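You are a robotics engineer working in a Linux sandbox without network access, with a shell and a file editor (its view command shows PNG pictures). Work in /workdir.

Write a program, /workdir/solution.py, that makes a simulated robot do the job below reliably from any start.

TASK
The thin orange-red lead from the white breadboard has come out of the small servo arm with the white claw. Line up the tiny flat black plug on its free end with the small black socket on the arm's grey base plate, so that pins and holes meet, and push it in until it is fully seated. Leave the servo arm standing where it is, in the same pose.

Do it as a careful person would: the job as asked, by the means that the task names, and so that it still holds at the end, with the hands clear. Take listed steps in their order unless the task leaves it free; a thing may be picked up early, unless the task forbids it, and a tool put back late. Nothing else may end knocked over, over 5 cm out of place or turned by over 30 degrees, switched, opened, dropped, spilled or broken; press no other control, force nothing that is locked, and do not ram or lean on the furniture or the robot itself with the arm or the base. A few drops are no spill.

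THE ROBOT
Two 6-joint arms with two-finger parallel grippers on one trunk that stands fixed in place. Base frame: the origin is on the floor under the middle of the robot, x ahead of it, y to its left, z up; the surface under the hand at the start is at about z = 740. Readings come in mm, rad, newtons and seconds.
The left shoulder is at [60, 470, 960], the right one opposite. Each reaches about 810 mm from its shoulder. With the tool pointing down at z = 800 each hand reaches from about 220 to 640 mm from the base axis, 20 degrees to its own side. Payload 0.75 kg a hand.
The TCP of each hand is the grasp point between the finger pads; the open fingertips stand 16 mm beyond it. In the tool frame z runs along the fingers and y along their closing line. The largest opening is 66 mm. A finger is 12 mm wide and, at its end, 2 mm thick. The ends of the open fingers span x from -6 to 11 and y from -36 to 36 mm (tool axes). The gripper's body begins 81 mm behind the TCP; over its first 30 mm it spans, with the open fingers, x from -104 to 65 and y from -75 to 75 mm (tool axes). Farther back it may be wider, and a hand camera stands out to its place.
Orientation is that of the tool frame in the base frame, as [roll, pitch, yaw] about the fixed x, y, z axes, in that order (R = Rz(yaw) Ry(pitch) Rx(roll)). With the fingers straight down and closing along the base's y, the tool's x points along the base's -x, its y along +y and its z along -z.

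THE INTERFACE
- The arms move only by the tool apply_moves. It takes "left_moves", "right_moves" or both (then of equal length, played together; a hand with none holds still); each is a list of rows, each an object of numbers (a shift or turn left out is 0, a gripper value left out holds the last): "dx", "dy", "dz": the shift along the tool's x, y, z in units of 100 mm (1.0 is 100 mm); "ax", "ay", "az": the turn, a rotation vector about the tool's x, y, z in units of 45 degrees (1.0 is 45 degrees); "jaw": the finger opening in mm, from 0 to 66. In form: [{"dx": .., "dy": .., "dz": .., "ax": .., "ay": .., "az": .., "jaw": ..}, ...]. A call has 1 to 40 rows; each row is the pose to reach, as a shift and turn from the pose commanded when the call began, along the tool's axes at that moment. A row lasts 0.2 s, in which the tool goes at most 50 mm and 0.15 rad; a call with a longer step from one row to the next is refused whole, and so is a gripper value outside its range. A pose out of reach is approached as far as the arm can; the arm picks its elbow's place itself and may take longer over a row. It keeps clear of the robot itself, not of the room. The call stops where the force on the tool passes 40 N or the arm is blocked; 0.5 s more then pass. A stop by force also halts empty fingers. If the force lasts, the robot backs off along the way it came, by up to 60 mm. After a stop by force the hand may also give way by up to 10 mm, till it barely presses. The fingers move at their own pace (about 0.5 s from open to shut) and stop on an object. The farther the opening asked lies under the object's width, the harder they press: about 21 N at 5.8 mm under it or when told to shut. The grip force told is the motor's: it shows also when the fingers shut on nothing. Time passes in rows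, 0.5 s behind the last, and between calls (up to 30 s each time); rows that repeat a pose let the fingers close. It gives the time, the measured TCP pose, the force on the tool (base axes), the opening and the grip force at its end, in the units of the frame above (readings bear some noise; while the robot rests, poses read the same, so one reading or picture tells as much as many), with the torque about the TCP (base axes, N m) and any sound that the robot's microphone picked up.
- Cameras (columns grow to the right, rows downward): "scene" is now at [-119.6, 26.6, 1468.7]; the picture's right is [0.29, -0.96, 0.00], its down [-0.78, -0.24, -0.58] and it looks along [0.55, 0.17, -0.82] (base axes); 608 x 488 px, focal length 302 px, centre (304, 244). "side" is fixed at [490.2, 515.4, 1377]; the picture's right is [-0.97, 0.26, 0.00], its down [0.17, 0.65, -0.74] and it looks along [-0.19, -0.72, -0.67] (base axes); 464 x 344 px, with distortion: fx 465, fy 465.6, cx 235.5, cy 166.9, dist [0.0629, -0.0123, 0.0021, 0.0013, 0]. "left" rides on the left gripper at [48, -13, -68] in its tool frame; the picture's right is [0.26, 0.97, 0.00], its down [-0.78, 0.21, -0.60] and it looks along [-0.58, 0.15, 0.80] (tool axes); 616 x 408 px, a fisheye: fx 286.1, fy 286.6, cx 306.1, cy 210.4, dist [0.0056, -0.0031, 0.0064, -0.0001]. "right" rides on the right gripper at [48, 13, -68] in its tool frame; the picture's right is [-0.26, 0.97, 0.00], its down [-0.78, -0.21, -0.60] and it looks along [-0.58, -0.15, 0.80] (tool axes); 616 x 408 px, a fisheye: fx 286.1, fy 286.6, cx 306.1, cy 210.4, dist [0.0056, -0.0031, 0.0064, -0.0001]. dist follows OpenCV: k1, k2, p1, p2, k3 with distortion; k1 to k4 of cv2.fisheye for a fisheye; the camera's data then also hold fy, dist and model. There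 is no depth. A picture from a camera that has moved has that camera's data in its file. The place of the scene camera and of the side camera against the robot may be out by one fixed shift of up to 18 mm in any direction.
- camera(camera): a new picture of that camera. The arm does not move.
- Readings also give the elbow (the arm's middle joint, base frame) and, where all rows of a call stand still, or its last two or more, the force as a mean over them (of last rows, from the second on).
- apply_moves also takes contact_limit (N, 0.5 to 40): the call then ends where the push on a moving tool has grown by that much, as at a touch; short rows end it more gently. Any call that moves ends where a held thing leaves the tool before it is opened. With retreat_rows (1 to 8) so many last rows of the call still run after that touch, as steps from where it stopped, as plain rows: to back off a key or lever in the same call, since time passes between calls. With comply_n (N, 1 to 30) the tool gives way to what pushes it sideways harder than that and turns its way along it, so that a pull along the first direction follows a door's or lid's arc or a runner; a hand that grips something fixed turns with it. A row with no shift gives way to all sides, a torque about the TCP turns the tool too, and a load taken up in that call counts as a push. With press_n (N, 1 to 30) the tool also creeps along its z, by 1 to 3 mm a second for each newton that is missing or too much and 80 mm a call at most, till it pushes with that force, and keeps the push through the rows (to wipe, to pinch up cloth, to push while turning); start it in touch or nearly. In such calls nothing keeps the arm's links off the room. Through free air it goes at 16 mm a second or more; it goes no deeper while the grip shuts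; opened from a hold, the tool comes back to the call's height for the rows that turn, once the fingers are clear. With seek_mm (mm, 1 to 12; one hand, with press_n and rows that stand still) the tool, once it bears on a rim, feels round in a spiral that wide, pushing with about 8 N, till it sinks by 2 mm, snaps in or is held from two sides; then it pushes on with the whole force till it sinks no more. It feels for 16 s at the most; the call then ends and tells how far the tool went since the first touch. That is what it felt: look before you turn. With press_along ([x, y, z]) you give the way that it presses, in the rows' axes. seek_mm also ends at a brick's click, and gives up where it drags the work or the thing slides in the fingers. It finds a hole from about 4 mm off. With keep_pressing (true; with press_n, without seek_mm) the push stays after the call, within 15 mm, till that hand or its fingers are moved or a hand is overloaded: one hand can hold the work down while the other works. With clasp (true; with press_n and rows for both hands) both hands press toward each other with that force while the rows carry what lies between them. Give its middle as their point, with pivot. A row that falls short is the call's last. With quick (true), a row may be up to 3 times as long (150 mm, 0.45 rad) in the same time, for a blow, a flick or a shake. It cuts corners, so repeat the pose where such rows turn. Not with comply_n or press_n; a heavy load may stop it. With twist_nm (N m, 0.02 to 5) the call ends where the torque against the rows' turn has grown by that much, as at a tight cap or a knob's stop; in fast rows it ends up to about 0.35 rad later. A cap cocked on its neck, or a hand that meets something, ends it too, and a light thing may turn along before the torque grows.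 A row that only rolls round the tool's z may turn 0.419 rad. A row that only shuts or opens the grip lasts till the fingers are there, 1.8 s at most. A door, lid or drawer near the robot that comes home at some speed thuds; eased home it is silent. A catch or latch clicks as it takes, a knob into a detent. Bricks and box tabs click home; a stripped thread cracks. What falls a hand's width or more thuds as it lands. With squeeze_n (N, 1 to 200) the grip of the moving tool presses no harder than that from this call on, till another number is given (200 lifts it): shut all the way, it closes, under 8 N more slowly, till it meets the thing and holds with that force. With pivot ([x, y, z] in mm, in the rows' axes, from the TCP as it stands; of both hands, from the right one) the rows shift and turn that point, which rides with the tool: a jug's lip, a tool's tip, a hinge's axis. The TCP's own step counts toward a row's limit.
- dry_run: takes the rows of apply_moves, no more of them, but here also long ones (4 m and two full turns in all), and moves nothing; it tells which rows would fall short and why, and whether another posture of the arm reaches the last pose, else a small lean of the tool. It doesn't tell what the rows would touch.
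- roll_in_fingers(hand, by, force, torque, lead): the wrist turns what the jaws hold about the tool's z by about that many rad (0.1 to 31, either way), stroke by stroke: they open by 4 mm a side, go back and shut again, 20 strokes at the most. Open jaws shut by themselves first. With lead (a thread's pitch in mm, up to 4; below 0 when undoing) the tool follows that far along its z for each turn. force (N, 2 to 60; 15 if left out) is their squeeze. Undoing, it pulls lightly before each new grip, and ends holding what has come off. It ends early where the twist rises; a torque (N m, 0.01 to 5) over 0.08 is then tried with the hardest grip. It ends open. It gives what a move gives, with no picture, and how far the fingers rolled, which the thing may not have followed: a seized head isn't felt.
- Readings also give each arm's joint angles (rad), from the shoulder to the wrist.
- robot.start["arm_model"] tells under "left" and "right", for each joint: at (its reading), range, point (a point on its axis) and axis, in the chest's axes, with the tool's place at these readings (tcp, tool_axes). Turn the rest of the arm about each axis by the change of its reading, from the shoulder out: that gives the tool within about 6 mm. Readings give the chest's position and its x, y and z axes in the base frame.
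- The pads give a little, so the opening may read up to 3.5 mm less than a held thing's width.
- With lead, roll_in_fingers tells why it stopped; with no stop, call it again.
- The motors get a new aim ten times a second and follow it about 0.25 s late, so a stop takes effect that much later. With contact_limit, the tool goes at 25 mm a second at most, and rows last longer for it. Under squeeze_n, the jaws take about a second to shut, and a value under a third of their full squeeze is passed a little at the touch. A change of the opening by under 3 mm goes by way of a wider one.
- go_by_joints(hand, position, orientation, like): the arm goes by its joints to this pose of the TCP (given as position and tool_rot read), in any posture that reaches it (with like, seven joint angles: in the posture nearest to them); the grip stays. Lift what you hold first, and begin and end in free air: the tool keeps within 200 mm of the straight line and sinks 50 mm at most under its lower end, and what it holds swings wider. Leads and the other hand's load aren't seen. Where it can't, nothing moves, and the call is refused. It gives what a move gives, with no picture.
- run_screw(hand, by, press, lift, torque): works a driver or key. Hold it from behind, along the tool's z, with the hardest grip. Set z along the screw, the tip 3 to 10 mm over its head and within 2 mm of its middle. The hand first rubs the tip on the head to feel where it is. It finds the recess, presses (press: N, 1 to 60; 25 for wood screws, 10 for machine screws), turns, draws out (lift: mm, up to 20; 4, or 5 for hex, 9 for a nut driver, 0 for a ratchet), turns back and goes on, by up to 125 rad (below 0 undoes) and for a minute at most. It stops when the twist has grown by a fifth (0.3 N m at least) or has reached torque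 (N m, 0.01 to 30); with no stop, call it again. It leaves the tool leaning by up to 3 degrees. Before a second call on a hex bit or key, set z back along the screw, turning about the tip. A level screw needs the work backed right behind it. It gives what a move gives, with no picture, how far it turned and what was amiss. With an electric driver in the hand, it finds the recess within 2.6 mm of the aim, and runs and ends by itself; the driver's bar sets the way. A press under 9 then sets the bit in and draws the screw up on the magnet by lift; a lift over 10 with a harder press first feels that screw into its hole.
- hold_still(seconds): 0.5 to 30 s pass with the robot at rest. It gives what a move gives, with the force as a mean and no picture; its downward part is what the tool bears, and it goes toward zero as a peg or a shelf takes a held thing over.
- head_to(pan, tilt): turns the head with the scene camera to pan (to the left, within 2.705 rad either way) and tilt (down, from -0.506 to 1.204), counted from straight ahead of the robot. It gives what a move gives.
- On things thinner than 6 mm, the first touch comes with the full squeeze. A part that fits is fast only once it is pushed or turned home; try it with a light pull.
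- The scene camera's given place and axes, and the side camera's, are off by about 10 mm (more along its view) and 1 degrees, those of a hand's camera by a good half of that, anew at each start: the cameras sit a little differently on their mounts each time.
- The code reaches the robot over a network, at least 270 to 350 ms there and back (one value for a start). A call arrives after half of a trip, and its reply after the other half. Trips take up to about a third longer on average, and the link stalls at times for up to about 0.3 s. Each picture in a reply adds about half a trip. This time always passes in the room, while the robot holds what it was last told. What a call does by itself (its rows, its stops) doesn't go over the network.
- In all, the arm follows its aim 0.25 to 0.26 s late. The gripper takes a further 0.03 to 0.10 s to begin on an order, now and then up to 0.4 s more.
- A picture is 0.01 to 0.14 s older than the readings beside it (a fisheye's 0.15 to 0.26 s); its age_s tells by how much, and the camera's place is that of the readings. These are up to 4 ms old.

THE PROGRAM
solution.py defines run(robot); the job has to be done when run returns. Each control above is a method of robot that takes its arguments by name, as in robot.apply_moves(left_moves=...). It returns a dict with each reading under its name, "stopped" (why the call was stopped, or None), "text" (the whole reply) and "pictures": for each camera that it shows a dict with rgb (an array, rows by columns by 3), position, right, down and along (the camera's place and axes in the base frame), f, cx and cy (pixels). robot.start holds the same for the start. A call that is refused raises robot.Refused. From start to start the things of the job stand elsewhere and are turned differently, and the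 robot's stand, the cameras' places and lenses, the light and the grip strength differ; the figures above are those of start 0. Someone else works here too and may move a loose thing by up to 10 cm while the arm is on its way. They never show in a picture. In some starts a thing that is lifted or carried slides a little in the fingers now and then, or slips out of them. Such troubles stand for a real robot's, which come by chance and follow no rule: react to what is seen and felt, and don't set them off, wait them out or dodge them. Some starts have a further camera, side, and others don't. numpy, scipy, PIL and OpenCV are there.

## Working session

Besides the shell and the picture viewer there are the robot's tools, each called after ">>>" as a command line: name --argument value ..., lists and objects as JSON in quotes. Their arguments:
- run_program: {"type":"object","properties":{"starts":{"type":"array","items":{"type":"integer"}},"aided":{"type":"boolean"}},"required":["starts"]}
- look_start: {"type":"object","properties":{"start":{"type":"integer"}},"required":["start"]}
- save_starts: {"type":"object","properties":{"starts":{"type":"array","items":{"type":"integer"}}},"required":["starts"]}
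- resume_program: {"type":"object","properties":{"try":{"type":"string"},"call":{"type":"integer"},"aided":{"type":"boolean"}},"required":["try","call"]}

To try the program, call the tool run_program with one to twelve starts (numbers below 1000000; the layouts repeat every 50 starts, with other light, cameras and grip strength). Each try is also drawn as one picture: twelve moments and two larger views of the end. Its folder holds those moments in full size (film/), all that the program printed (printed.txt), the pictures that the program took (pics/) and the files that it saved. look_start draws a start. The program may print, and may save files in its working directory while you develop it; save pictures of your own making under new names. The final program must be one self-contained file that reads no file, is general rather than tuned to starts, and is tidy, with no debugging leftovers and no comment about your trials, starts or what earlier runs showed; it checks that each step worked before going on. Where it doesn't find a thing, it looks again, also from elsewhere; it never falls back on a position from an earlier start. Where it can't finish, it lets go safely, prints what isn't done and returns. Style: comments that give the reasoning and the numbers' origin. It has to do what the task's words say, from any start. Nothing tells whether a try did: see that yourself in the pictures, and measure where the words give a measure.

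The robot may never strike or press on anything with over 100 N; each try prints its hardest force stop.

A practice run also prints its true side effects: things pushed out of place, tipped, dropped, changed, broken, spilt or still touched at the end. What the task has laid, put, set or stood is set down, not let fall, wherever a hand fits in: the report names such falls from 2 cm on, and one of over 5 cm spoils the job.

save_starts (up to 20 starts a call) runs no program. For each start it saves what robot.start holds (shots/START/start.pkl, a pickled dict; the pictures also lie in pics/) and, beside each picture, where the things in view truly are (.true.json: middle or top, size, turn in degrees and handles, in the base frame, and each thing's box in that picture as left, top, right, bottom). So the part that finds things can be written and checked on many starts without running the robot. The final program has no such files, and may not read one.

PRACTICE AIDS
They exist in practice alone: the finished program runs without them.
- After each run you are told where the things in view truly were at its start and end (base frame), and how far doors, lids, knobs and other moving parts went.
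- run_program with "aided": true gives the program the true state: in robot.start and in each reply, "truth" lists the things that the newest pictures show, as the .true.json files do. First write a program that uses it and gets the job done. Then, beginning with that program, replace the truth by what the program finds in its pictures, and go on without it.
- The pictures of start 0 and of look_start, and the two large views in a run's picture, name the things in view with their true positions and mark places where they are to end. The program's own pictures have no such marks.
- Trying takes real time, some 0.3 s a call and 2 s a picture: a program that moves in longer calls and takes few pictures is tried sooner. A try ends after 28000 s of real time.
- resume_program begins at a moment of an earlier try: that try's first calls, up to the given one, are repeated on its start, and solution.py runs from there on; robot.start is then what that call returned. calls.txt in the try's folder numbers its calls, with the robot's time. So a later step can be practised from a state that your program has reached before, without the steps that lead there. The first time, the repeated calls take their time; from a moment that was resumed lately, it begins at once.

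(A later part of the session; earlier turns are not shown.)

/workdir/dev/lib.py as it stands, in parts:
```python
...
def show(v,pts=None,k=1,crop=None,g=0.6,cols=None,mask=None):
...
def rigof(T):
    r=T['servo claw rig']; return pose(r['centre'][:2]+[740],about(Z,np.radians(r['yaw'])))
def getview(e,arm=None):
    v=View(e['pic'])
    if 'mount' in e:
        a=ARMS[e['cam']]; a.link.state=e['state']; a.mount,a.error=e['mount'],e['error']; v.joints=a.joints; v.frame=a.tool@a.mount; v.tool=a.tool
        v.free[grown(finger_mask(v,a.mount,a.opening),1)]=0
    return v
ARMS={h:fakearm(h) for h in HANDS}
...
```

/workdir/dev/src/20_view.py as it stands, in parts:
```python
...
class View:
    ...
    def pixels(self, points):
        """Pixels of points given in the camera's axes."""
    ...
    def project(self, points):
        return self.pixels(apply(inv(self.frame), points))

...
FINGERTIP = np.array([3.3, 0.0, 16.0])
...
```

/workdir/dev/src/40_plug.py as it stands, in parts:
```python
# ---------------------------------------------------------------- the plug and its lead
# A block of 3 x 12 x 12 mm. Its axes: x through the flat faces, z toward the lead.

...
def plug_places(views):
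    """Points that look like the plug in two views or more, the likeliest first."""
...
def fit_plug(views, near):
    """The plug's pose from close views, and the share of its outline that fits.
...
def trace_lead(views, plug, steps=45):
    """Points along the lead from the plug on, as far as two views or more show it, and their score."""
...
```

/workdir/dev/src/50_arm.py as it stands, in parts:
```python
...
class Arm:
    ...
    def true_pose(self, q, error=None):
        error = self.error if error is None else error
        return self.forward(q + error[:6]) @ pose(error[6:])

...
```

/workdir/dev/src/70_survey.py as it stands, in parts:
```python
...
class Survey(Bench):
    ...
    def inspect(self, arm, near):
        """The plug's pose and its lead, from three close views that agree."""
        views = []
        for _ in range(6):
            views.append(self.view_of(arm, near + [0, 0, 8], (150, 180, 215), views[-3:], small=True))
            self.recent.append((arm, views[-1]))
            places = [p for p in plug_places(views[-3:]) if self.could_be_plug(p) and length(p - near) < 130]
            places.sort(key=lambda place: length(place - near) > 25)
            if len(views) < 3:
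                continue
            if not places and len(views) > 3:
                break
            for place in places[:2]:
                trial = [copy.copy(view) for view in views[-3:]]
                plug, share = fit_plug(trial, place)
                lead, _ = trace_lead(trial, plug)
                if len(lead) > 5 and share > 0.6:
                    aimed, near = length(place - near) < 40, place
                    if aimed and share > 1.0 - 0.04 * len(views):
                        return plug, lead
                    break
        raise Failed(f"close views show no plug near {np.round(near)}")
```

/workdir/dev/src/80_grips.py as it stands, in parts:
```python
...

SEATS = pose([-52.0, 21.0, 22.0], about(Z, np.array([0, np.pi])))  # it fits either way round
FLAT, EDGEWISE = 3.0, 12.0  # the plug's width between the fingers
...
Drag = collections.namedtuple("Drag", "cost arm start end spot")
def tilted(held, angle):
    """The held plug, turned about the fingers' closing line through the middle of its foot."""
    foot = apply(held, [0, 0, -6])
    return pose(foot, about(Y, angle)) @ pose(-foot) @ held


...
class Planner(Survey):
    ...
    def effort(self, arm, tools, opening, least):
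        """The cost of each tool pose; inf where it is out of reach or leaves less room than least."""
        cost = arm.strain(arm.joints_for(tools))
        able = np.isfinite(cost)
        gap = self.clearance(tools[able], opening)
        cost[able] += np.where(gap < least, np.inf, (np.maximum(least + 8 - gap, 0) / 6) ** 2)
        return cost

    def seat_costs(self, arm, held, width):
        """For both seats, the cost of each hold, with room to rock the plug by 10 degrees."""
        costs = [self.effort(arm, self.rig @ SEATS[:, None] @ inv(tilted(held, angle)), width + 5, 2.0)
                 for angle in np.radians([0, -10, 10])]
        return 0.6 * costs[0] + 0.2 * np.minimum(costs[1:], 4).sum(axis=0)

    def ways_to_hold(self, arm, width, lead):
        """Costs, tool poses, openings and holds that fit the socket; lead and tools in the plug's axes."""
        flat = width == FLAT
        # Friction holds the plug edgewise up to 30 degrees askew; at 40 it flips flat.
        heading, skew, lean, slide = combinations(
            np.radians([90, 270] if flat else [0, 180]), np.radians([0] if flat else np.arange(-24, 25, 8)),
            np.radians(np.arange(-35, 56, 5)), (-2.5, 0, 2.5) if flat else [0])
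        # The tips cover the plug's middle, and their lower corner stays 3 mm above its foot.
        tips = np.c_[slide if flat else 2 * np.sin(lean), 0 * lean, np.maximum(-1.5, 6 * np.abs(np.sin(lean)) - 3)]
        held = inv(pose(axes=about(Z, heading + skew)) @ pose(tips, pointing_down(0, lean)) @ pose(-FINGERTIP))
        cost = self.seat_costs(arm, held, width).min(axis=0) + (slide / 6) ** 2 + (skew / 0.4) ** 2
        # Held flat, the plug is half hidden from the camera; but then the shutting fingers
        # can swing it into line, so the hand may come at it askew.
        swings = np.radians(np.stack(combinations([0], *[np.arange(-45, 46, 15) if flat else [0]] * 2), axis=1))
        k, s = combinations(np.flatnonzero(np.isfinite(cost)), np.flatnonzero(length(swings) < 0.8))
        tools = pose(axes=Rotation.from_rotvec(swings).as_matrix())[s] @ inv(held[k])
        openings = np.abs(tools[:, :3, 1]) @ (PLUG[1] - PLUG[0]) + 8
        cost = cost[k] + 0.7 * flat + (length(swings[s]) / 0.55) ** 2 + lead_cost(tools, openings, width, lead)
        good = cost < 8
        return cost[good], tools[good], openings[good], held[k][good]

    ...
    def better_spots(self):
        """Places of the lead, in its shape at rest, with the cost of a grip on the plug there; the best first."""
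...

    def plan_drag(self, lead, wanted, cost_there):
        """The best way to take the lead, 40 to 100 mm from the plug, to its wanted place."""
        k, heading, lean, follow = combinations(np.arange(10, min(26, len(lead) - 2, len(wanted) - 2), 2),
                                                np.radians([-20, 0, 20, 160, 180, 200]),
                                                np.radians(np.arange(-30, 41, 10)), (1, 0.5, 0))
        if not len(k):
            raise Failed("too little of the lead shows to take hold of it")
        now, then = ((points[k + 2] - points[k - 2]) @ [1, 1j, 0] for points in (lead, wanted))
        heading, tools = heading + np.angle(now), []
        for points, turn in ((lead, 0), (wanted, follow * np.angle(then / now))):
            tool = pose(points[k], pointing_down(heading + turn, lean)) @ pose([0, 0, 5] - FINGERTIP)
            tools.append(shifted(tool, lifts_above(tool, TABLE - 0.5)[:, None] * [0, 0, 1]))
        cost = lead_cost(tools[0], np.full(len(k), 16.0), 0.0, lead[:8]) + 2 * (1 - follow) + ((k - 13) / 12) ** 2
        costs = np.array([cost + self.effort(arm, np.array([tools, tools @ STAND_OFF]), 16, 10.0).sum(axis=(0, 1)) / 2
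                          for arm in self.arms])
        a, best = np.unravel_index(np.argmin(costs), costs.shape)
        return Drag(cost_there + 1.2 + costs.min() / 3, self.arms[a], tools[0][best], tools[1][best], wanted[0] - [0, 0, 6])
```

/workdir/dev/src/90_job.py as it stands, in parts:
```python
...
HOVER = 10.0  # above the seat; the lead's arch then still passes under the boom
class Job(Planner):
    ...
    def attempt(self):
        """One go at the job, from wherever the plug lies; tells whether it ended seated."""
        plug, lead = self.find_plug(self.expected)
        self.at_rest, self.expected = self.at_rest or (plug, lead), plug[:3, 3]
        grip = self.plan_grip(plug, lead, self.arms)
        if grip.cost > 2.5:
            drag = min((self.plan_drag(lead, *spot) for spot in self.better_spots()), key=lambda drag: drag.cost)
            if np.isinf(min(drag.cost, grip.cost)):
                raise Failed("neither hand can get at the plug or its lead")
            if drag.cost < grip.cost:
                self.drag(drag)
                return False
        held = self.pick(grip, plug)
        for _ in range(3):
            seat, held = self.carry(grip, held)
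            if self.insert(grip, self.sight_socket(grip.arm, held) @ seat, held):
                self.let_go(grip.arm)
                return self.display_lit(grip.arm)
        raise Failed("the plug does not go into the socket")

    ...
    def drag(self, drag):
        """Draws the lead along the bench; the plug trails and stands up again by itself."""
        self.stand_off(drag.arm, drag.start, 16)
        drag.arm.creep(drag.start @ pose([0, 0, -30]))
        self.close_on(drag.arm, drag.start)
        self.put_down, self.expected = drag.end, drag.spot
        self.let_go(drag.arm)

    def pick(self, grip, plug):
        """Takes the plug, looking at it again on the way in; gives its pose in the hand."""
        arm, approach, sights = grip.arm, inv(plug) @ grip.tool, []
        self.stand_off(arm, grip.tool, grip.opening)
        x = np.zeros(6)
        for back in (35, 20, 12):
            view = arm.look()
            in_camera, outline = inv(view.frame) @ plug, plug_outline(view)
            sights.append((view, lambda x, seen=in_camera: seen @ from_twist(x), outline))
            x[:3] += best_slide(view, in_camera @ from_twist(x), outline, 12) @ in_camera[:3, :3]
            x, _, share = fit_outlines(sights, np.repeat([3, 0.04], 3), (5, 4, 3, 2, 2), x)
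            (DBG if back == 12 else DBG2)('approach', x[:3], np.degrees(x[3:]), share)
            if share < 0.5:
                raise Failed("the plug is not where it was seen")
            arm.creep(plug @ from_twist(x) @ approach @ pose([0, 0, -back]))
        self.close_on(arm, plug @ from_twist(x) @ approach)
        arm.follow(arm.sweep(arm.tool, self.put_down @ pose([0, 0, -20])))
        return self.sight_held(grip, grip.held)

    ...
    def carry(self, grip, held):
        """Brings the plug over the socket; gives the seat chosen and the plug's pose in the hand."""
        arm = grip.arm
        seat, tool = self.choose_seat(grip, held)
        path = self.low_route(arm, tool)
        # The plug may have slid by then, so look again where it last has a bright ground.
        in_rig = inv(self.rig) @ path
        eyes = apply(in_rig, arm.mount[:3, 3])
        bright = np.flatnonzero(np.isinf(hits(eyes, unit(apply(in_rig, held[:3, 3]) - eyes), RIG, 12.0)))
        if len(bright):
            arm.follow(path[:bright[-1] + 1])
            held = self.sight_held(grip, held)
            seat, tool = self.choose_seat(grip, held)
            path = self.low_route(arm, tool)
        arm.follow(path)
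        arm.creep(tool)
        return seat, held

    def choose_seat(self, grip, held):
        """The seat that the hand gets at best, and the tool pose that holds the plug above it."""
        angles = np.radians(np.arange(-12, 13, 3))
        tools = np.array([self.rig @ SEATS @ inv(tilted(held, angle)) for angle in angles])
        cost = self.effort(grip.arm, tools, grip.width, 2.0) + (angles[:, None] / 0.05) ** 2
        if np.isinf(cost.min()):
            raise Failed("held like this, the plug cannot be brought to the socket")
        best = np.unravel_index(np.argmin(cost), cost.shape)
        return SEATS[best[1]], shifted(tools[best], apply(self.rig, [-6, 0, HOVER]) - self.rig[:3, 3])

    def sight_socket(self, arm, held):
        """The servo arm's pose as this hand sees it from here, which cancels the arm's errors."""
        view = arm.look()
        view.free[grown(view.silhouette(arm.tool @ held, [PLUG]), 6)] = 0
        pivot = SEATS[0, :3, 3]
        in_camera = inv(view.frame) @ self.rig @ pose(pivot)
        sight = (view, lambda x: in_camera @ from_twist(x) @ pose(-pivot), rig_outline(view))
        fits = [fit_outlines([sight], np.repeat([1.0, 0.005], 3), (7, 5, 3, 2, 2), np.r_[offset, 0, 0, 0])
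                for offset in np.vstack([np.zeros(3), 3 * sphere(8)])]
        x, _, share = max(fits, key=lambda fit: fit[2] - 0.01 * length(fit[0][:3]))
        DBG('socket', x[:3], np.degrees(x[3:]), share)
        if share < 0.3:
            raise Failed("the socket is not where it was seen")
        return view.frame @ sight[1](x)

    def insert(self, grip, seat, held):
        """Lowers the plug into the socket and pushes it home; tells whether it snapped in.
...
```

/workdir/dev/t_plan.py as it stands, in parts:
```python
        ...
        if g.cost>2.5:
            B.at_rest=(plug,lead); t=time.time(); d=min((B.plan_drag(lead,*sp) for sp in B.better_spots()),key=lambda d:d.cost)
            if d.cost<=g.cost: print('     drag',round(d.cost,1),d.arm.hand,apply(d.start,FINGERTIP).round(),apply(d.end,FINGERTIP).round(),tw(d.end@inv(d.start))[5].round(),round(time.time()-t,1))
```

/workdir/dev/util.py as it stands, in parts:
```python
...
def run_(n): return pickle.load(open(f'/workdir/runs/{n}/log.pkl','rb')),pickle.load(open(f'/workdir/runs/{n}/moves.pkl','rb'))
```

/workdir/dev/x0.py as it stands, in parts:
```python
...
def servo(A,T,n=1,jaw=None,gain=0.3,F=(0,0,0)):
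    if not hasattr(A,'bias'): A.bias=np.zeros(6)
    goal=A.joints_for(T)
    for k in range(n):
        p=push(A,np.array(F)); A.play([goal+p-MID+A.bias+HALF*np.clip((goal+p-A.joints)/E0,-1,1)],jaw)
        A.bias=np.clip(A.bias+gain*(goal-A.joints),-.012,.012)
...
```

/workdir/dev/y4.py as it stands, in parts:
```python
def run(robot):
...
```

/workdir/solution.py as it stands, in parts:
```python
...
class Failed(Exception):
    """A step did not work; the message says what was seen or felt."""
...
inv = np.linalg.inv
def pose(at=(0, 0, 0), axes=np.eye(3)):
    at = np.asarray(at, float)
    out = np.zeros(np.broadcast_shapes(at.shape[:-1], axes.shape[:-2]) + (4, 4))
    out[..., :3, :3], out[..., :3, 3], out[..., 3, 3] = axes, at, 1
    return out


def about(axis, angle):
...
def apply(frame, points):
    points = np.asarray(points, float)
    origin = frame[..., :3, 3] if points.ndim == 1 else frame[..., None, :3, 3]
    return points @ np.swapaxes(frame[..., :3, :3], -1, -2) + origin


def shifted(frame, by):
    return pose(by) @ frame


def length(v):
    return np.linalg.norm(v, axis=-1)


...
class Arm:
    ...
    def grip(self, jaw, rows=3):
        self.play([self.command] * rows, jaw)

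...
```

```bash
cd /workdir/dev; cat > t1.py <<'E'
from lib import *
# arch direction in the true plug frame
for n in ('027_start2','028_start0','028_start1','028_start4','028_start7','028_start12'):
    L,M=run_(n); o=[]
    for i in range(13,len(L)):
        if L[i]['tag']=='view_of' and L[i-2]['tag']=='view_of' and (i+1==len(L) or L[i+1]['n']>L[i]['n']+3 or L[i+1]['tag']=='pick'):
            V=[getview(e) for e in L[i-2:i+1]]; T=L[i]['truth']['servo lead rig plug']; P=[p for p in plug_places(V) if length(p-T['centre'])<15]
            if not P: continue
            plug,sh=fit_plug(V,P[0]); lead,_=trace_lead(V,plug); l=apply(inv(plug),lead)
            if plug[:2,0]@[np.cos(np.radians(T['yaw'])),np.sin(np.radians(T['yaw']))]<0: l=l*[-1,-1,1]
            o.append(l[[4,7],:2].round().astype(int).ravel().tolist())
    print(n,o)
E
python t1.py
python - <<'E'
p='src/80_grips.py'; s=open(p).read()
s=s.replace("SEATS = pose([-52.0, 21.0, 22.0], about(Z, np.array([0, np.pi])))  # it fits either way round","""# The seated plug in the servo arm's axes. It would also go in back to front, but its pins
# meet, and the display lights, only with the lead arching away from the servo.
SEAT = pose([-52.0, 21.0, 22.0])""")
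s=s.replace('For both seats, the cost of each hold,','The cost of each hold at the socket,').replace("self.rig @ SEATS[:, None] @","self.rig @ SEAT @").replace("width).min(axis=0) + (slide","width) + (slide")
s=s.replace("np.radians([-20, 0, 20, 160, 180, 200]),\n                                                np.radians(np.arange(-30, 41, 10))","np.radians([-20, 0, 20, 160, 180, 200]),\n                                                np.radians(np.arange(-30, 46, 15))").replace("len(wanted) - 2), 2)","len(wanted) - 2), 3)")
open(p,'w').write(s)
p='src/90_job.py'; s=open(p).read()
s=s.replace('''            seat, held = self.carry(grip, held)
            if self.insert(grip, self.sight_socket(grip.arm, held) @ seat, held):''','''            held = self.carry(grip, held)
            if self.insert(grip, self.sight_socket(grip.arm, held) @ SEAT, held):''')
s=s.replace("seat, tool = self.choose_seat(grip, held)","tool = self.above_socket(grip, held)").replace("return seat, held","return held").replace("gives the seat chosen and the plug's pose","gives its pose")
a=s.index("    def choose_seat("); b=s.index("    def sight_socket")
s=s[:a]+'''    def above_socket(self, grip, held):
        """The tool pose that holds the plug over the socket, as upright as there is room for."""
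        angles = np.radians(np.arange(-12, 13, 3))
        tools = self.rig @ SEAT @ inv(tilted(held, angles))
        cost = self.effort(grip.arm, tools, grip.width, 2.0) + (angles / 0.05) ** 2
        if np.isinf(cost.min()):
            raise Failed("held like this, the plug cannot be brought to the socket")
        return shifted(tools[np.argmin(cost)], self.rig[:3, :3] @ [-6, 0, HOVER])

'''+s[b:]
s=s.replace("SEATS[0, :3, 3]","SEAT[:3, 3]")
s=s.replace('''            drag = min((self.plan_drag(lead, *spot) for spot in self.better_spots()), key=lambda drag: drag.cost)
''','''            drag = self.plan_drag(lead, grip.cost)
''')
open(p,'w').write(s)
p='src/80_grips.py'; s=open(p).read()
s=s.replace('''    def plan_drag(self, lead, wanted, cost_there):''','''    def plan_drag(self, lead, bound):
        best = Drag(np.inf, *[None] * 4)
        for wanted, cost in self.better_spots():
            if cost + 1.4 > min(best.cost, bound):
                break
            best = min(best, self.drag_to(lead, wanted, cost), key=lambda drag: drag.cost)
        return best

    def drag_to(self, lead, wanted, cost_there):''')
open(p,'w').write(s)
p='src/70_survey.py'; s=open(p).read()
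s=s.replace("                        return plug, lead\n","                        return facing_right(plug, lead), lead\n")
open(p,'w').write(s)
p='src/40_plug.py'; s=open(p).read()
s=s.replace("Its axes: x through the flat faces, z toward the lead.","Its axes: z toward the lead, x through the flat faces and\n# away from the side to which the lead arches.")
s+='''

def facing_right(plug, lead):
    arch = apply(inv(plug), lead[2:7])[:, 0].mean()
    return plug @ pose(axes=about(Z, np.pi * (arch > 0)))
'''
open(p,'w').write(s)
p='t_plan.py'; s=open(p).read()
s=s.replace("d=min((B.plan_drag(lead,*sp) for sp in B.better_spots()),key=lambda d:d.cost)","d=B.plan_drag(lead,g.cost)").replace("d.cost<=g.cost","d.cost<g.cost")
open(p,'w').write(s)
E
python t_plan.py; cat src/*.py dbg.py y4.py > ../solution.py
```

```text
027_start2 [[-6, 1, -17, 4]]
028_start0 [[-7, -1, -17, -4]]
028_start1 [[-6, 1, -17, 5], [-5, 2, -14, -2]]
028_start4 [[-6, 3, -14, 11]]
028_start7 [[-6, 1, -17, 4], [-6, 0, -17, 3], [-5, 0, -15, -1]]
028_start12 [[-6, 1, -17, 4], [-6, 2, -17, 5]]
0 7.3 left w3 lean -12 open 17 | socket [None, 3.1, None, None] 0.1
     drag 4.8 left [496. 105. 759.] [436. 216. 758.] -29.0 2.2
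1 1.0 left w3 lean 45 open 11 | socket [0.1, 0.8, 0.0, 3.2] 0.4
2 0.3 left w12 lean 45 open 20 | socket [0.2, 3.1, 2.6, 3.0] 0.2
3 0.6 right w12 lean 10 open 20 | socket [None, None, 0.6, 1.0] 0.4
4 3.3 right w3 lean -24 open 14 | socket [None, None, 1.3, 2.8] 0.2
     drag 2.9 left [358. 115. 753.] [382.  -2. 754.] 17.0 1.5
5 none | socket [None, None, 0.3, 1.5] 0.3
     drag 2.1 left [354.  89. 754.] [479. -49. 755.] 29.0 1.5
6 7.5 right w3 lean 14 open 19 | socket [2.3, None, 3.6, 3.2] 0.1
     drag 4.2 left [376.  21. 751.] [322. 123. 751.] 3.0 0.8
7 none | socket [None, None, 0.0, 1.2] 0.2
     drag 11.2 left [521. 200. 758.] [521. 200. 758.] 0.0 1.3
8 0.9 left w12 lean 25 open 20 | socket [0.8, None, 3.1, 3.2] 0.2
9 3.2 right w3 lean -25 open 14 | socket [None, None, 3.5, 3.0] 0.1
10 0.3 left w12 lean 25 open 20 | socket [0.3, 1.0, 0.2, 3.0] 0.5
11 2.5 left w3 lean 36 open 17 | socket [None, 2.0, 0.4, 1.2] 0.2
12 none | socket [None, None, 0.5, 1.1] 0.2
     drag 4.4 left [430. 126. 751.] [308. 162. 752.] -43.0 1.2
13 4.5 right w3 lean -10 open 14 | socket [0.6, None, 3.8, 3.2] 0.2
     drag 3.2 right [363. -64. 753.] [283.  55. 753.] 23.0 1.0
14 0.1 left w12 lean 45 open 20 | socket [0.1, None, 1.5, 3.0] 0.2
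15 5.6 right w3 lean -28 open 19 | socket [2.5, None, None, 4.5] 0.1
     drag 4.6 left [313. 129. 751.] [388.  33. 751.] 37.0 1.0
16 4.7 right w3 lean -21 open 17 | socket [None, 2.1, 0.3, 0.9] 0.2
     drag 3.3 left [437. 139. 751.] [371. 105. 752.] -46.0 2.9
17 5.0 right w3 lean 9 open 19 | socket [None, None, 2.9, 2.6] 0.2
     drag 4.4 left [349.   6. 753.] [304.  70. 753.] -11.0 0.8
19 3.0 right w3 lean 38 open 19 | socket [None, None, 1.7, 0.7] 0.2
     drag 2.8 left [483.  99. 753.] [429.  93. 754.] 14.0 1.1
```

>>> run_program --starts '[0,1,4]' --aided true

```text
start 0: the program ran to its end; ended at 204 s after 97 calls; force stops 0; side effects: none; picture: runs/029_start0/film.png
truly, at the start (base frame, mm): servo lead rig plug middle [517.0, 95.0, 746.0], turned 15.0 degrees; servo claw rig middle [414.0, -9.0, 765.0], turned -151.0 degrees; claw thumb middle [303.0, -95.0, 828.0], turned to 17.5 degrees (shut 0.0, open 35.0); claw finger middle [284.0, -60.0, 828.0], turned to 17.5 degrees (shut 0.0, open 35.0); claw wrist middle [324.0, -53.0, 815.0], turned to 0.0 degrees (shut -75.0, open 75.0); claw boom middle [369.0, -24.0, 826.0], turned to -0.0 degrees (shut -25.0, open 50.0); claw turntable middle [412.0, -6.0, 815.0], turned to -0.0 degrees (shut -75.0, open 75.0); knob board middle [572.0, 237.0, 760.0], turned -52.0 degrees; crocodile clip middle [600.0, 312.0, 800.0], turned -142.0 degrees; claw wire middle [616.0, 294.0, 798.0]; roll wire middle [603.0, 316.0, 793.0]; pan wire middle [605.0, 315.0, 794.0]; servo lead middle [631.0, 162.0, 757.0]; tilt wire middle [649.0, 280.0, 801.0]; crocodile clip middle [659.0, 238.0, 793.0], turned -142.0 degrees
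truly, at the end (base frame, mm): servo lead rig plug middle [465.0, 4.0, 762.0], turned -146.0 degrees; servo claw rig middle [410.0, -7.0, 765.0], turned -147.0 degrees; crocodile clip middle [600.0, 312.0, 800.0], turned -142.0 degrees; pan knob middle [524.0, 269.0, 769.0], turned to 0.0 degrees (shut -150.0, open 150.0); stripboard middle [525.0, -645.0, 748.0], turned -84.0 degrees; roll wire middle [603.0, 316.0, 793.0]; pan wire middle [605.0, 315.0, 794.0]; claw wire middle [616.0, 294.0, 798.0]; roll knob middle [544.0, 244.0, 769.0], turned to -0.0 degrees (shut -150.0, open 150.0); timer chip middle [663.0, 309.0, 804.0], turned -142.0 degrees; pliers middle [607.0, -666.0, 748.0], turned -94.0 degrees; tilt wire middle [649.0, 280.0, 801.0]; tilt knob middle [563.0, 219.0, 769.0], turned to -50.0 degrees (shut -150.0, open 150.0); weight disc middle [649.0, 313.0, 768.0], turned -102.0 degrees; knob board middle [572.0, 237.0, 760.0], turned -52.0 degrees; breadboard middle [684.0, 321.0, 806.0], turned -142.0 degrees
truly, parts that move: claw thumb turns from 0 (shut) to 35 (open) degrees: 17.5 at the start, 17.5 to 17.5 on the way, 17.5 at the end; claw finger turns from 0 (shut) to 35 (open) degrees: 17.5 at the start, 17.5 to 17.5 on the way, 17.5 at the end; claw wrist turns from -75 (shut) to 75 (open) degrees: 0 at the start, 0 to 0 on the way, 0 at the end; claw boom turns from -25 (shut) to 50 (open) degrees: -0 at the start, -0.1 to -0 on the way, -0.1 at the end; claw turntable turns from -75 (shut) to 75 (open) degrees: -0 at the start, -0.5 to 0.4 on the way, -0.5 at the end; claw knob turns from -150 (shut) to 150 (open) degrees: 0 at the start, 0 to 0 on the way, 0 at the end; tilt knob turns from -150 (shut) to 150 (open) degrees: -50 at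 the start, -50 to -50 on the way, -50 at the end; pan knob turns from -150 (shut) to 150 (open) degrees: 0 at the start, 0 to 0 on the way, 0 at the end
stored s.pkl 27
[37] [518.3  95.7 745.8] yaw 14 tilt 2 43 grip 8.5 left w3 lean -12 open 17
dragged 4.98 left [442.4 206.5 745.2] -34.0
[58] [436.  218.1 745.4] yaw 8 tilt 2 46 grip 3.6 left w3 lean -25 open 11
approach [ 0.  -0.1  0.4] [-0.8  0.8 -0.2] 0.76
held 2.4 [1.4 0.  0.6] [-0.5 -2.3 -0.2] 0.96
held 2.4 [ 0.   0.  -0.1] [ 0.1 -0.4  0. ] 0.85
socket [ 0.4 -0.4 -0.4] [ 0.2 -0.3 -0.2] 0.65
  [90] ['heard: snap']
snapped at step 9
DONE

start 1: the program ran to its end; ended at 378 s after 187 calls; force stops 0; side effects: none; picture: runs/029_start1/film.png
truly, at the start (base frame, mm): servo lead rig plug middle [390.0, 66.0, 746.0], turned -50.0 degrees; servo claw rig middle [406.0, -114.0, 765.0], turned -22.0 degrees; claw boom middle [446.0, -140.0, 826.0], turned to -0.0 degrees (shut -25.0, open 50.0); claw turntable middle [405.0, -117.0, 815.0], turned to -0.0 degrees (shut -75.0, open 75.0); claw wrist middle [497.0, -157.0, 815.0], turned to 0.0 degrees (shut -75.0, open 75.0); claw finger middle [528.0, -183.0, 828.0], turned to 17.5 degrees (shut 0.0, open 35.0); claw thumb middle [542.0, -147.0, 828.0], turned to 17.5 degrees (shut 0.0, open 35.0); pan knob middle [524.0, 269.0, 769.0], turned to 0.0 degrees (shut -150.0, open 150.0); roll knob middle [544.0, 244.0, 769.0], turned to -0.0 degrees (shut -150.0, open 150.0); servo lead middle [572.0, 186.0, 763.0]; knob board middle [572.0, 237.0, 760.0], turned -52.0 degrees; crocodile clip middle [600.0, 312.0, 800.0], turned -142.0 degrees; claw wire middle [616.0, 294.0, 798.0]; roll wire middle [603.0, 316.0, 793.0]; pan wire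 middle [605.0, 315.0, 794.0]; crocodile clip middle [659.0, 238.0, 793.0], turned -142.0 degrees
truly, at the end (base frame, mm): servo lead rig plug middle [365.0, -76.0, 762.0], turned -26.0 degrees; servo claw rig middle [406.0, -114.0, 765.0], turned -21.0 degrees; pan knob middle [486.0, 256.0, 775.0], turned to 0.0 degrees (shut -150.0, open 150.0); stripboard middle [525.0, -645.0, 748.0], turned -84.0 degrees; roll knob middle [486.0, 224.0, 775.0], turned to 0.0 degrees (shut -150.0, open 150.0); claw finger middle [528.0, -183.0, 828.0], turned to 17.5 degrees (shut 0.0, open 35.0); tilt knob middle [486.0, 192.0, 776.0], turned to -50.0 degrees (shut -150.0, open 150.0); knob board middle [500.0, 201.0, 762.0], turned -90.0 degrees; crocodile clip middle [577.0, 242.0, 775.0], turned -179.0 degrees; claw boom middle [446.0, -140.0, 826.0], turned to -0.2 degrees (shut -25.0, open 50.0); claw wrist middle [497.0, -156.0, 815.0], turned to 0.1 degrees (shut -75.0, open 75.0); roll wire middle [580.0, 243.0, 770.0]; pan wire middle [582.0, 242.0, 771.0]; pliers middle [607.0, -666.0, 748.0], turned -94.0 degrees; weight disc middle [649.0, 313.0, 768.0], turned -102.0 degrees; claw wire middle [578.0, 219.0, 775.0]
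truly, parts that move: claw boom turns from -25 (shut) to 50 (open) degrees: -0 at the start, -0.2 to -0 on the way, -0.2 at the end; claw turntable turns from -75 (shut) to 75 (open) degrees: -0 at the start, -0 to -0 on the way, 0 at the end; claw wrist turns from -75 (shut) to 75 (open) degrees: 0 at the start, 0 to 0.1 on the way, 0.1 at the end; claw finger turns from 0 (shut) to 35 (open) degrees: 17.5 at the start, 17.5 to 17.5 on the way, 17.5 at the end; claw thumb turns from 0 (shut) to 35 (open) degrees: 17.5 at the start, 17.5 to 17.5 on the way, 17.5 at the end; pan knob turns from -150 (shut) to 150 (open) degrees: 0 at the start, 0 to 0 on the way, 0 at the end; roll knob turns from -150 (shut) to 150 (open) degrees: -0 at the start, -0 to -0 on the way, 0 at the end; tilt knob turns from -150 (shut) to 150 (open) degrees: -50 at the start, -50 to -50 on the way, -50 at the end
stored s.pkl 28
[38] [393.2  66.5 745.1] yaw -50 tilt 1 44 grip 1.0 left w3 lean 45 open 11
approach [1.  1.4 1.9] [-0.9 -0.7 -0.6] 0.99
held 2.2 [-0.4 -0.   0.8] [-0.1  0.5  0.1] 0.95
held 2.2 [-0.1  0.   0.3] [-0.2 -0.4  0.1] 0.96
socket [0.7 0.1 1.5] [ 0.  -0.6 -0.7] 0.61
  [65] ['heard: snap']
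snapped at step 5
  [68] ['heard: pop']
[79] [362.6 -26.5 746. ] yaw -53 tilt 11 46 grip 1.3 left w3 lean 40 open 11
approach [ 1.  -0.9 -0.1] [-0.3 -0.6 -1.1] 0.99
held 2.2 [ 0.9  0.1 -0.1] [0.2 1.4 0.4] 0.95
held 2.2 [-0.   0.   0.1] [0.  0.2 0.1] 0.95
socket [ 0.7 -0.5  1.2] [-0.1 -0.8 -0.5] 0.6
  [107] ['heard: snap']
snapped at step 5
  [110] ['heard: pop']
close views show no plug near [363. -27. 746.]
close views show no plug near [489. 131. 746.]
[155] [ 331.8 -133.7  746.2] yaw -17 tilt 24 46 grip 1.1 right w12 lean 29 open 20
approach [ 0.1 -0.4  0.9] [ 0.1 -0.4 -0.7] 0.87
held 11.5 [ 1.  -0.   0.5] [-1.4 -1.2  3.1] 0.93
socket [ 0.1 -0.6 -0.9] [-0.1 -0.  -0.1] 0.72
  [180] ['heard: snap']
snapped at step 5
DONE

start 4: the program ran to its end; ended at 170 s after 77 calls; force stops 0; side effects: rig plug is still touched; servo lead is still touched; picture: runs/029_start4/film.png
truly, at the start (base frame, mm): servo lead rig plug middle [376.0, 93.0, 746.0], turned 7.0 degrees; servo claw rig middle [445.0, -194.0, 765.0], turned -107.0 degrees; claw boom middle [423.0, -236.0, 826.0], turned to -0.0 degrees (shut -25.0, open 50.0); claw turntable middle [442.0, -193.0, 815.0], turned to -0.0 degrees (shut -75.0, open 75.0); claw finger middle [386.0, -321.0, 828.0], turned to 17.5 degrees (shut 0.0, open 35.0); claw wrist middle [410.0, -288.0, 815.0], turned to 0.0 degrees (shut -75.0, open 75.0); claw thumb middle [424.0, -333.0, 828.0], turned to 17.5 degrees (shut 0.0, open 35.0); roll knob middle [544.0, 194.0, 769.0], turned to -0.0 degrees (shut -150.0, open 150.0); tilt knob middle [563.0, 169.0, 769.0], turned to -50.0 degrees (shut -150.0, open 150.0); servo lead middle [557.0, 159.0, 758.0]; claw knob middle [583.0, 144.0, 769.0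], turned to 0.0 degrees (shut -150.0, open 150.0); knob board middle [572.0, 187.0, 760.0], turned -52.0 degrees; crocodile clip middle [600.0, 262.0, 800.0], turned -142.0 degrees
truly, at the end (base frame, mm): servo lead rig plug middle [390.0, -19.0, 764.0], turned 7.0 degrees; servo claw rig middle [445.0, -194.0, 765.0], turned -107.0 degrees; claw turntable middle [442.0, -193.0, 815.0], turned to -0.0 degrees (shut -75.0, open 75.0); servo lead middle [551.0, 118.0, 765.0]; claw boom middle [423.0, -236.0, 826.0], turned to -0.0 degrees (shut -25.0, open 50.0); claw knob middle [583.0, 144.0, 769.0], turned to -0.0 degrees (shut -150.0, open 150.0); tilt knob middle [563.0, 169.0, 769.0], turned to -50.0 degrees (shut -150.0, open 150.0); knob board middle [572.0, 187.0, 760.0], turned -52.0 degrees; roll knob middle [544.0, 194.0, 769.0], turned to -0.0 degrees (shut -150.0, open 150.0); claw wrist middle [410.0, -288.0, 815.0], turned to 0.0 degrees (shut -75.0, open 75.0); pan knob middle [524.0, 219.0, 769.0], turned to -0.0 degrees (shut -150.0, open 150.0); claw finger middle [386.0, -321.0, 828.0], turned to 17.5 degrees (shut 0.0, open 35.0); claw thumb middle [424.0, -333.0, 828.0], turned to 17.5 degrees (shut 0.0, open 35.0); crocodile clip middle [658.0, 188.0, 793.0], turned -142.0 degrees; claw wire middle [616.0, 244.0, 798.0]; crocodile clip middle [600.0, 262.0, 800.0], turned -142.0 degrees
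truly, parts that move: claw boom turns from -25 (shut) to 50 (open) degrees: -0 at the start, -0 to -0 on the way, -0 at the end; claw turntable turns from -75 (shut) to 75 (open) degrees: -0 at the start, -0 to -0 on the way, -0 at the end; claw finger turns from 0 (shut) to 35 (open) degrees: 17.5 at the start, 17.5 to 17.5 on the way, 17.5 at the end; claw wrist turns from -75 (shut) to 75 (open) degrees: 0 at the start, 0 to 0 on the way, 0 at the end; claw thumb turns from 0 (shut) to 35 (open) degrees: 17.5 at the start, 17.5 to 17.5 on the way, 17.5 at the end; roll knob turns from -150 (shut) to 150 (open) degrees: -0 at the start, -0 to -0 on the way, -0 at the end; tilt knob turns from -150 (shut) to 150 (open) degrees: -50 at the start, -50 to -50 on the way, -50 at the end; claw knob turns from -150 (shut) to 150 (open) degrees: 0 at the start, 0 to 0 on the way, -0 at the end
stored s.pkl 28
[39] [374.5  94.5 746. ] yaw 7 tilt 2 38 grip 3.3 right w3 lean -19 open 14
dragged 2.92 left [402.6 -14.9 747. ] 17.0
[62] [395.1 -15.  747.6] yaw 4 tilt 9 18 grip 1.4 right w12 lean 19 open 20
approach [ 0.2 -0.2 -0.6] [-0.2  0.2  0.4] 0.96
FAILED the fingers are 12.8 mm apart, not on the plug as planned ['run', 'attempt', 'pick', 'new', 'sight_held']
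```

```bash
cd /workdir/dev; cat > t1.py <<'E'
from lib import *
ims=[]
for n in ('029_start0','029_start1'):
    L,M=run_(n)
    v=getview(L[-1]); c=v.project(apply(rigof(L[-1]['truth']),[-20,-20,16])); ims.append(cv2.resize(show(v,k=2,crop=(c[0]-100,c[1]-75,c[0]+100,c[1]+75),g=0.6),(400,300)))
i=[k for k,e in enumerate(L) if e['tag']=='sight_socket'][0]
ims.append(cv2.resize(show(getview(L[i]),k=2,crop=(200,20,440,200)),(400,300)))
last=None
for e in L:
    k=e['truth'].get('knob board'); c=(k['centre'],k['yaw'])
    if c!=last: print(e['n'],e['tag'],c); last=c
print([(m['n'],m['tag'],m['w']) for m in M if 63<m['n']<70])
L,M=run_('029_start4'); ims.append(cv2.resize(show(getview(L[-1]),k=3,crop=(220,80,360,185),g=0.5),(400,300)))
cv2.imwrite('/tmp/a.png',np.hstack(ims))
E
python t1.py; ls ../runs/029_start1/film
```

```text
4 survey ([572.0, 237.0, 760.0], -52.0)
59 sight_socket ([554.0, 228.0, 760.0], -60.0)
113 view_of ([500.0, 201.0, 762.0], -90.0)
[(64, 'creep', 2.2), (65, 'creep', 2.2), (66, 'creep', 2.2), (67, 'creep', 2.2), (68, 'grip', 8.4), (69, 'follow', 8.1)]
00_0s.png
01_12s.png
02_45s.png
03_70s.png
04_96s.png
05_124s.png
06_149s.png
07_190s.png
08_227s.png
09_267s.png
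10_336s.png
11_378s.png
```

View /tmp/a.png

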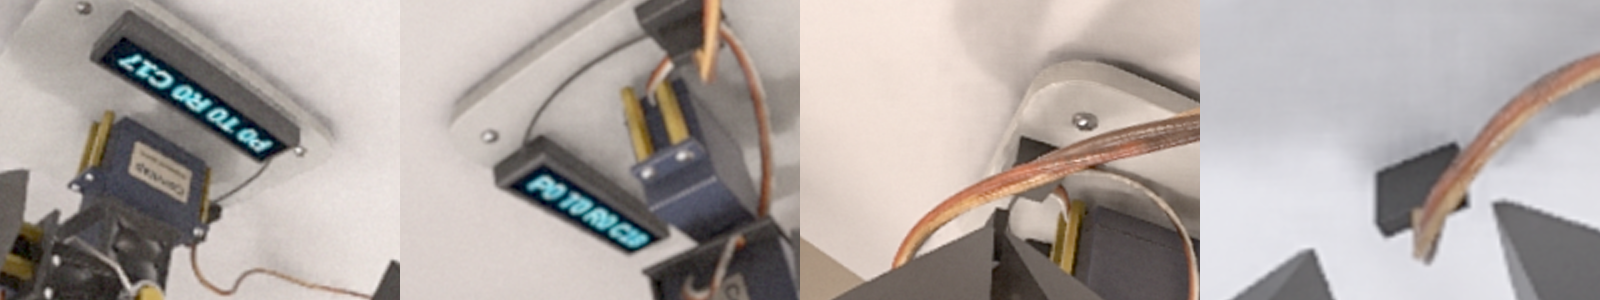

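```bash
cd /workdir/dev; cat > vp.py <<'E'
from lib import *
# strips of the pick and in-hand pictures: vp.py run [run...]
rows=[]
for n in sys.argv[1:]:
    L,M=run_(n); ims=[]
    for e in L:
        if e['tag'] in('pick','sight_held','sight_socket'):
            v=getview(e); p=e['truth']['servo lead rig plug']; c=v.pixels(apply(inv(e['mount']),FINGERTIP))
            im=show(v,k=1.6,crop=(int(c[0])-75,int(c[1])-115,int(c[0])+75,int(c[1])+35),g=0.55)
            cv2.putText(im,f"{e['n']} {np.array(p['centre'],int)} y{p['yaw']:.0f} t{p['tilt']}",(2,12),0,0.4,(255,0,0),1); ims.append(im)
    ims=ims[:12]; ims+=[0*ims[0]]*(-len(ims)%6); rows+=[np.hstack(ims[i:i+6]) for i in range(0,len(ims),6)]
cv2.imwrite('/tmp/a.png',np.vstack(rows))
E
python vp.py 029_start4 029_start0 028_start7 027_start2; python - <<'E'
import sys; sys.path.insert(0,'/workdir/dev')
from lib import *
L,M=run_('029_start4'); e=L[-1]; getview(e); A=ARMS['right']
for m in M[-12:]: print(m['n'],m['tag'],apply(A.true_pose(m['q']),FINGERTIP).round(1),m['w'])
E
```

```text
63 follow [377.2 -12.3 799.1] 20.0
64 creep [377.5 -12.6 798.8] 20.0
66 creep [383.5 -12.4 780.9] 20.0
68 creep [386.9 -14.5 767.7] 20.0
70 creep [390.7 -16.3 756.5] 20.0
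71 creep [391.2 -15.3 756.4] 20.0
72 creep [395.  -14.6 750.4] 20.0
73 creep [396.1 -15.  748.2] 20.0
74 creep [396.1 -14.1 746.2] 20.0
75 creep [395.8 -14.6 745.7] 20.0
76 grip [395.5 -16.3 745.3] 11.3
77 follow [389.4 -15.7 762.5] 12.8
```

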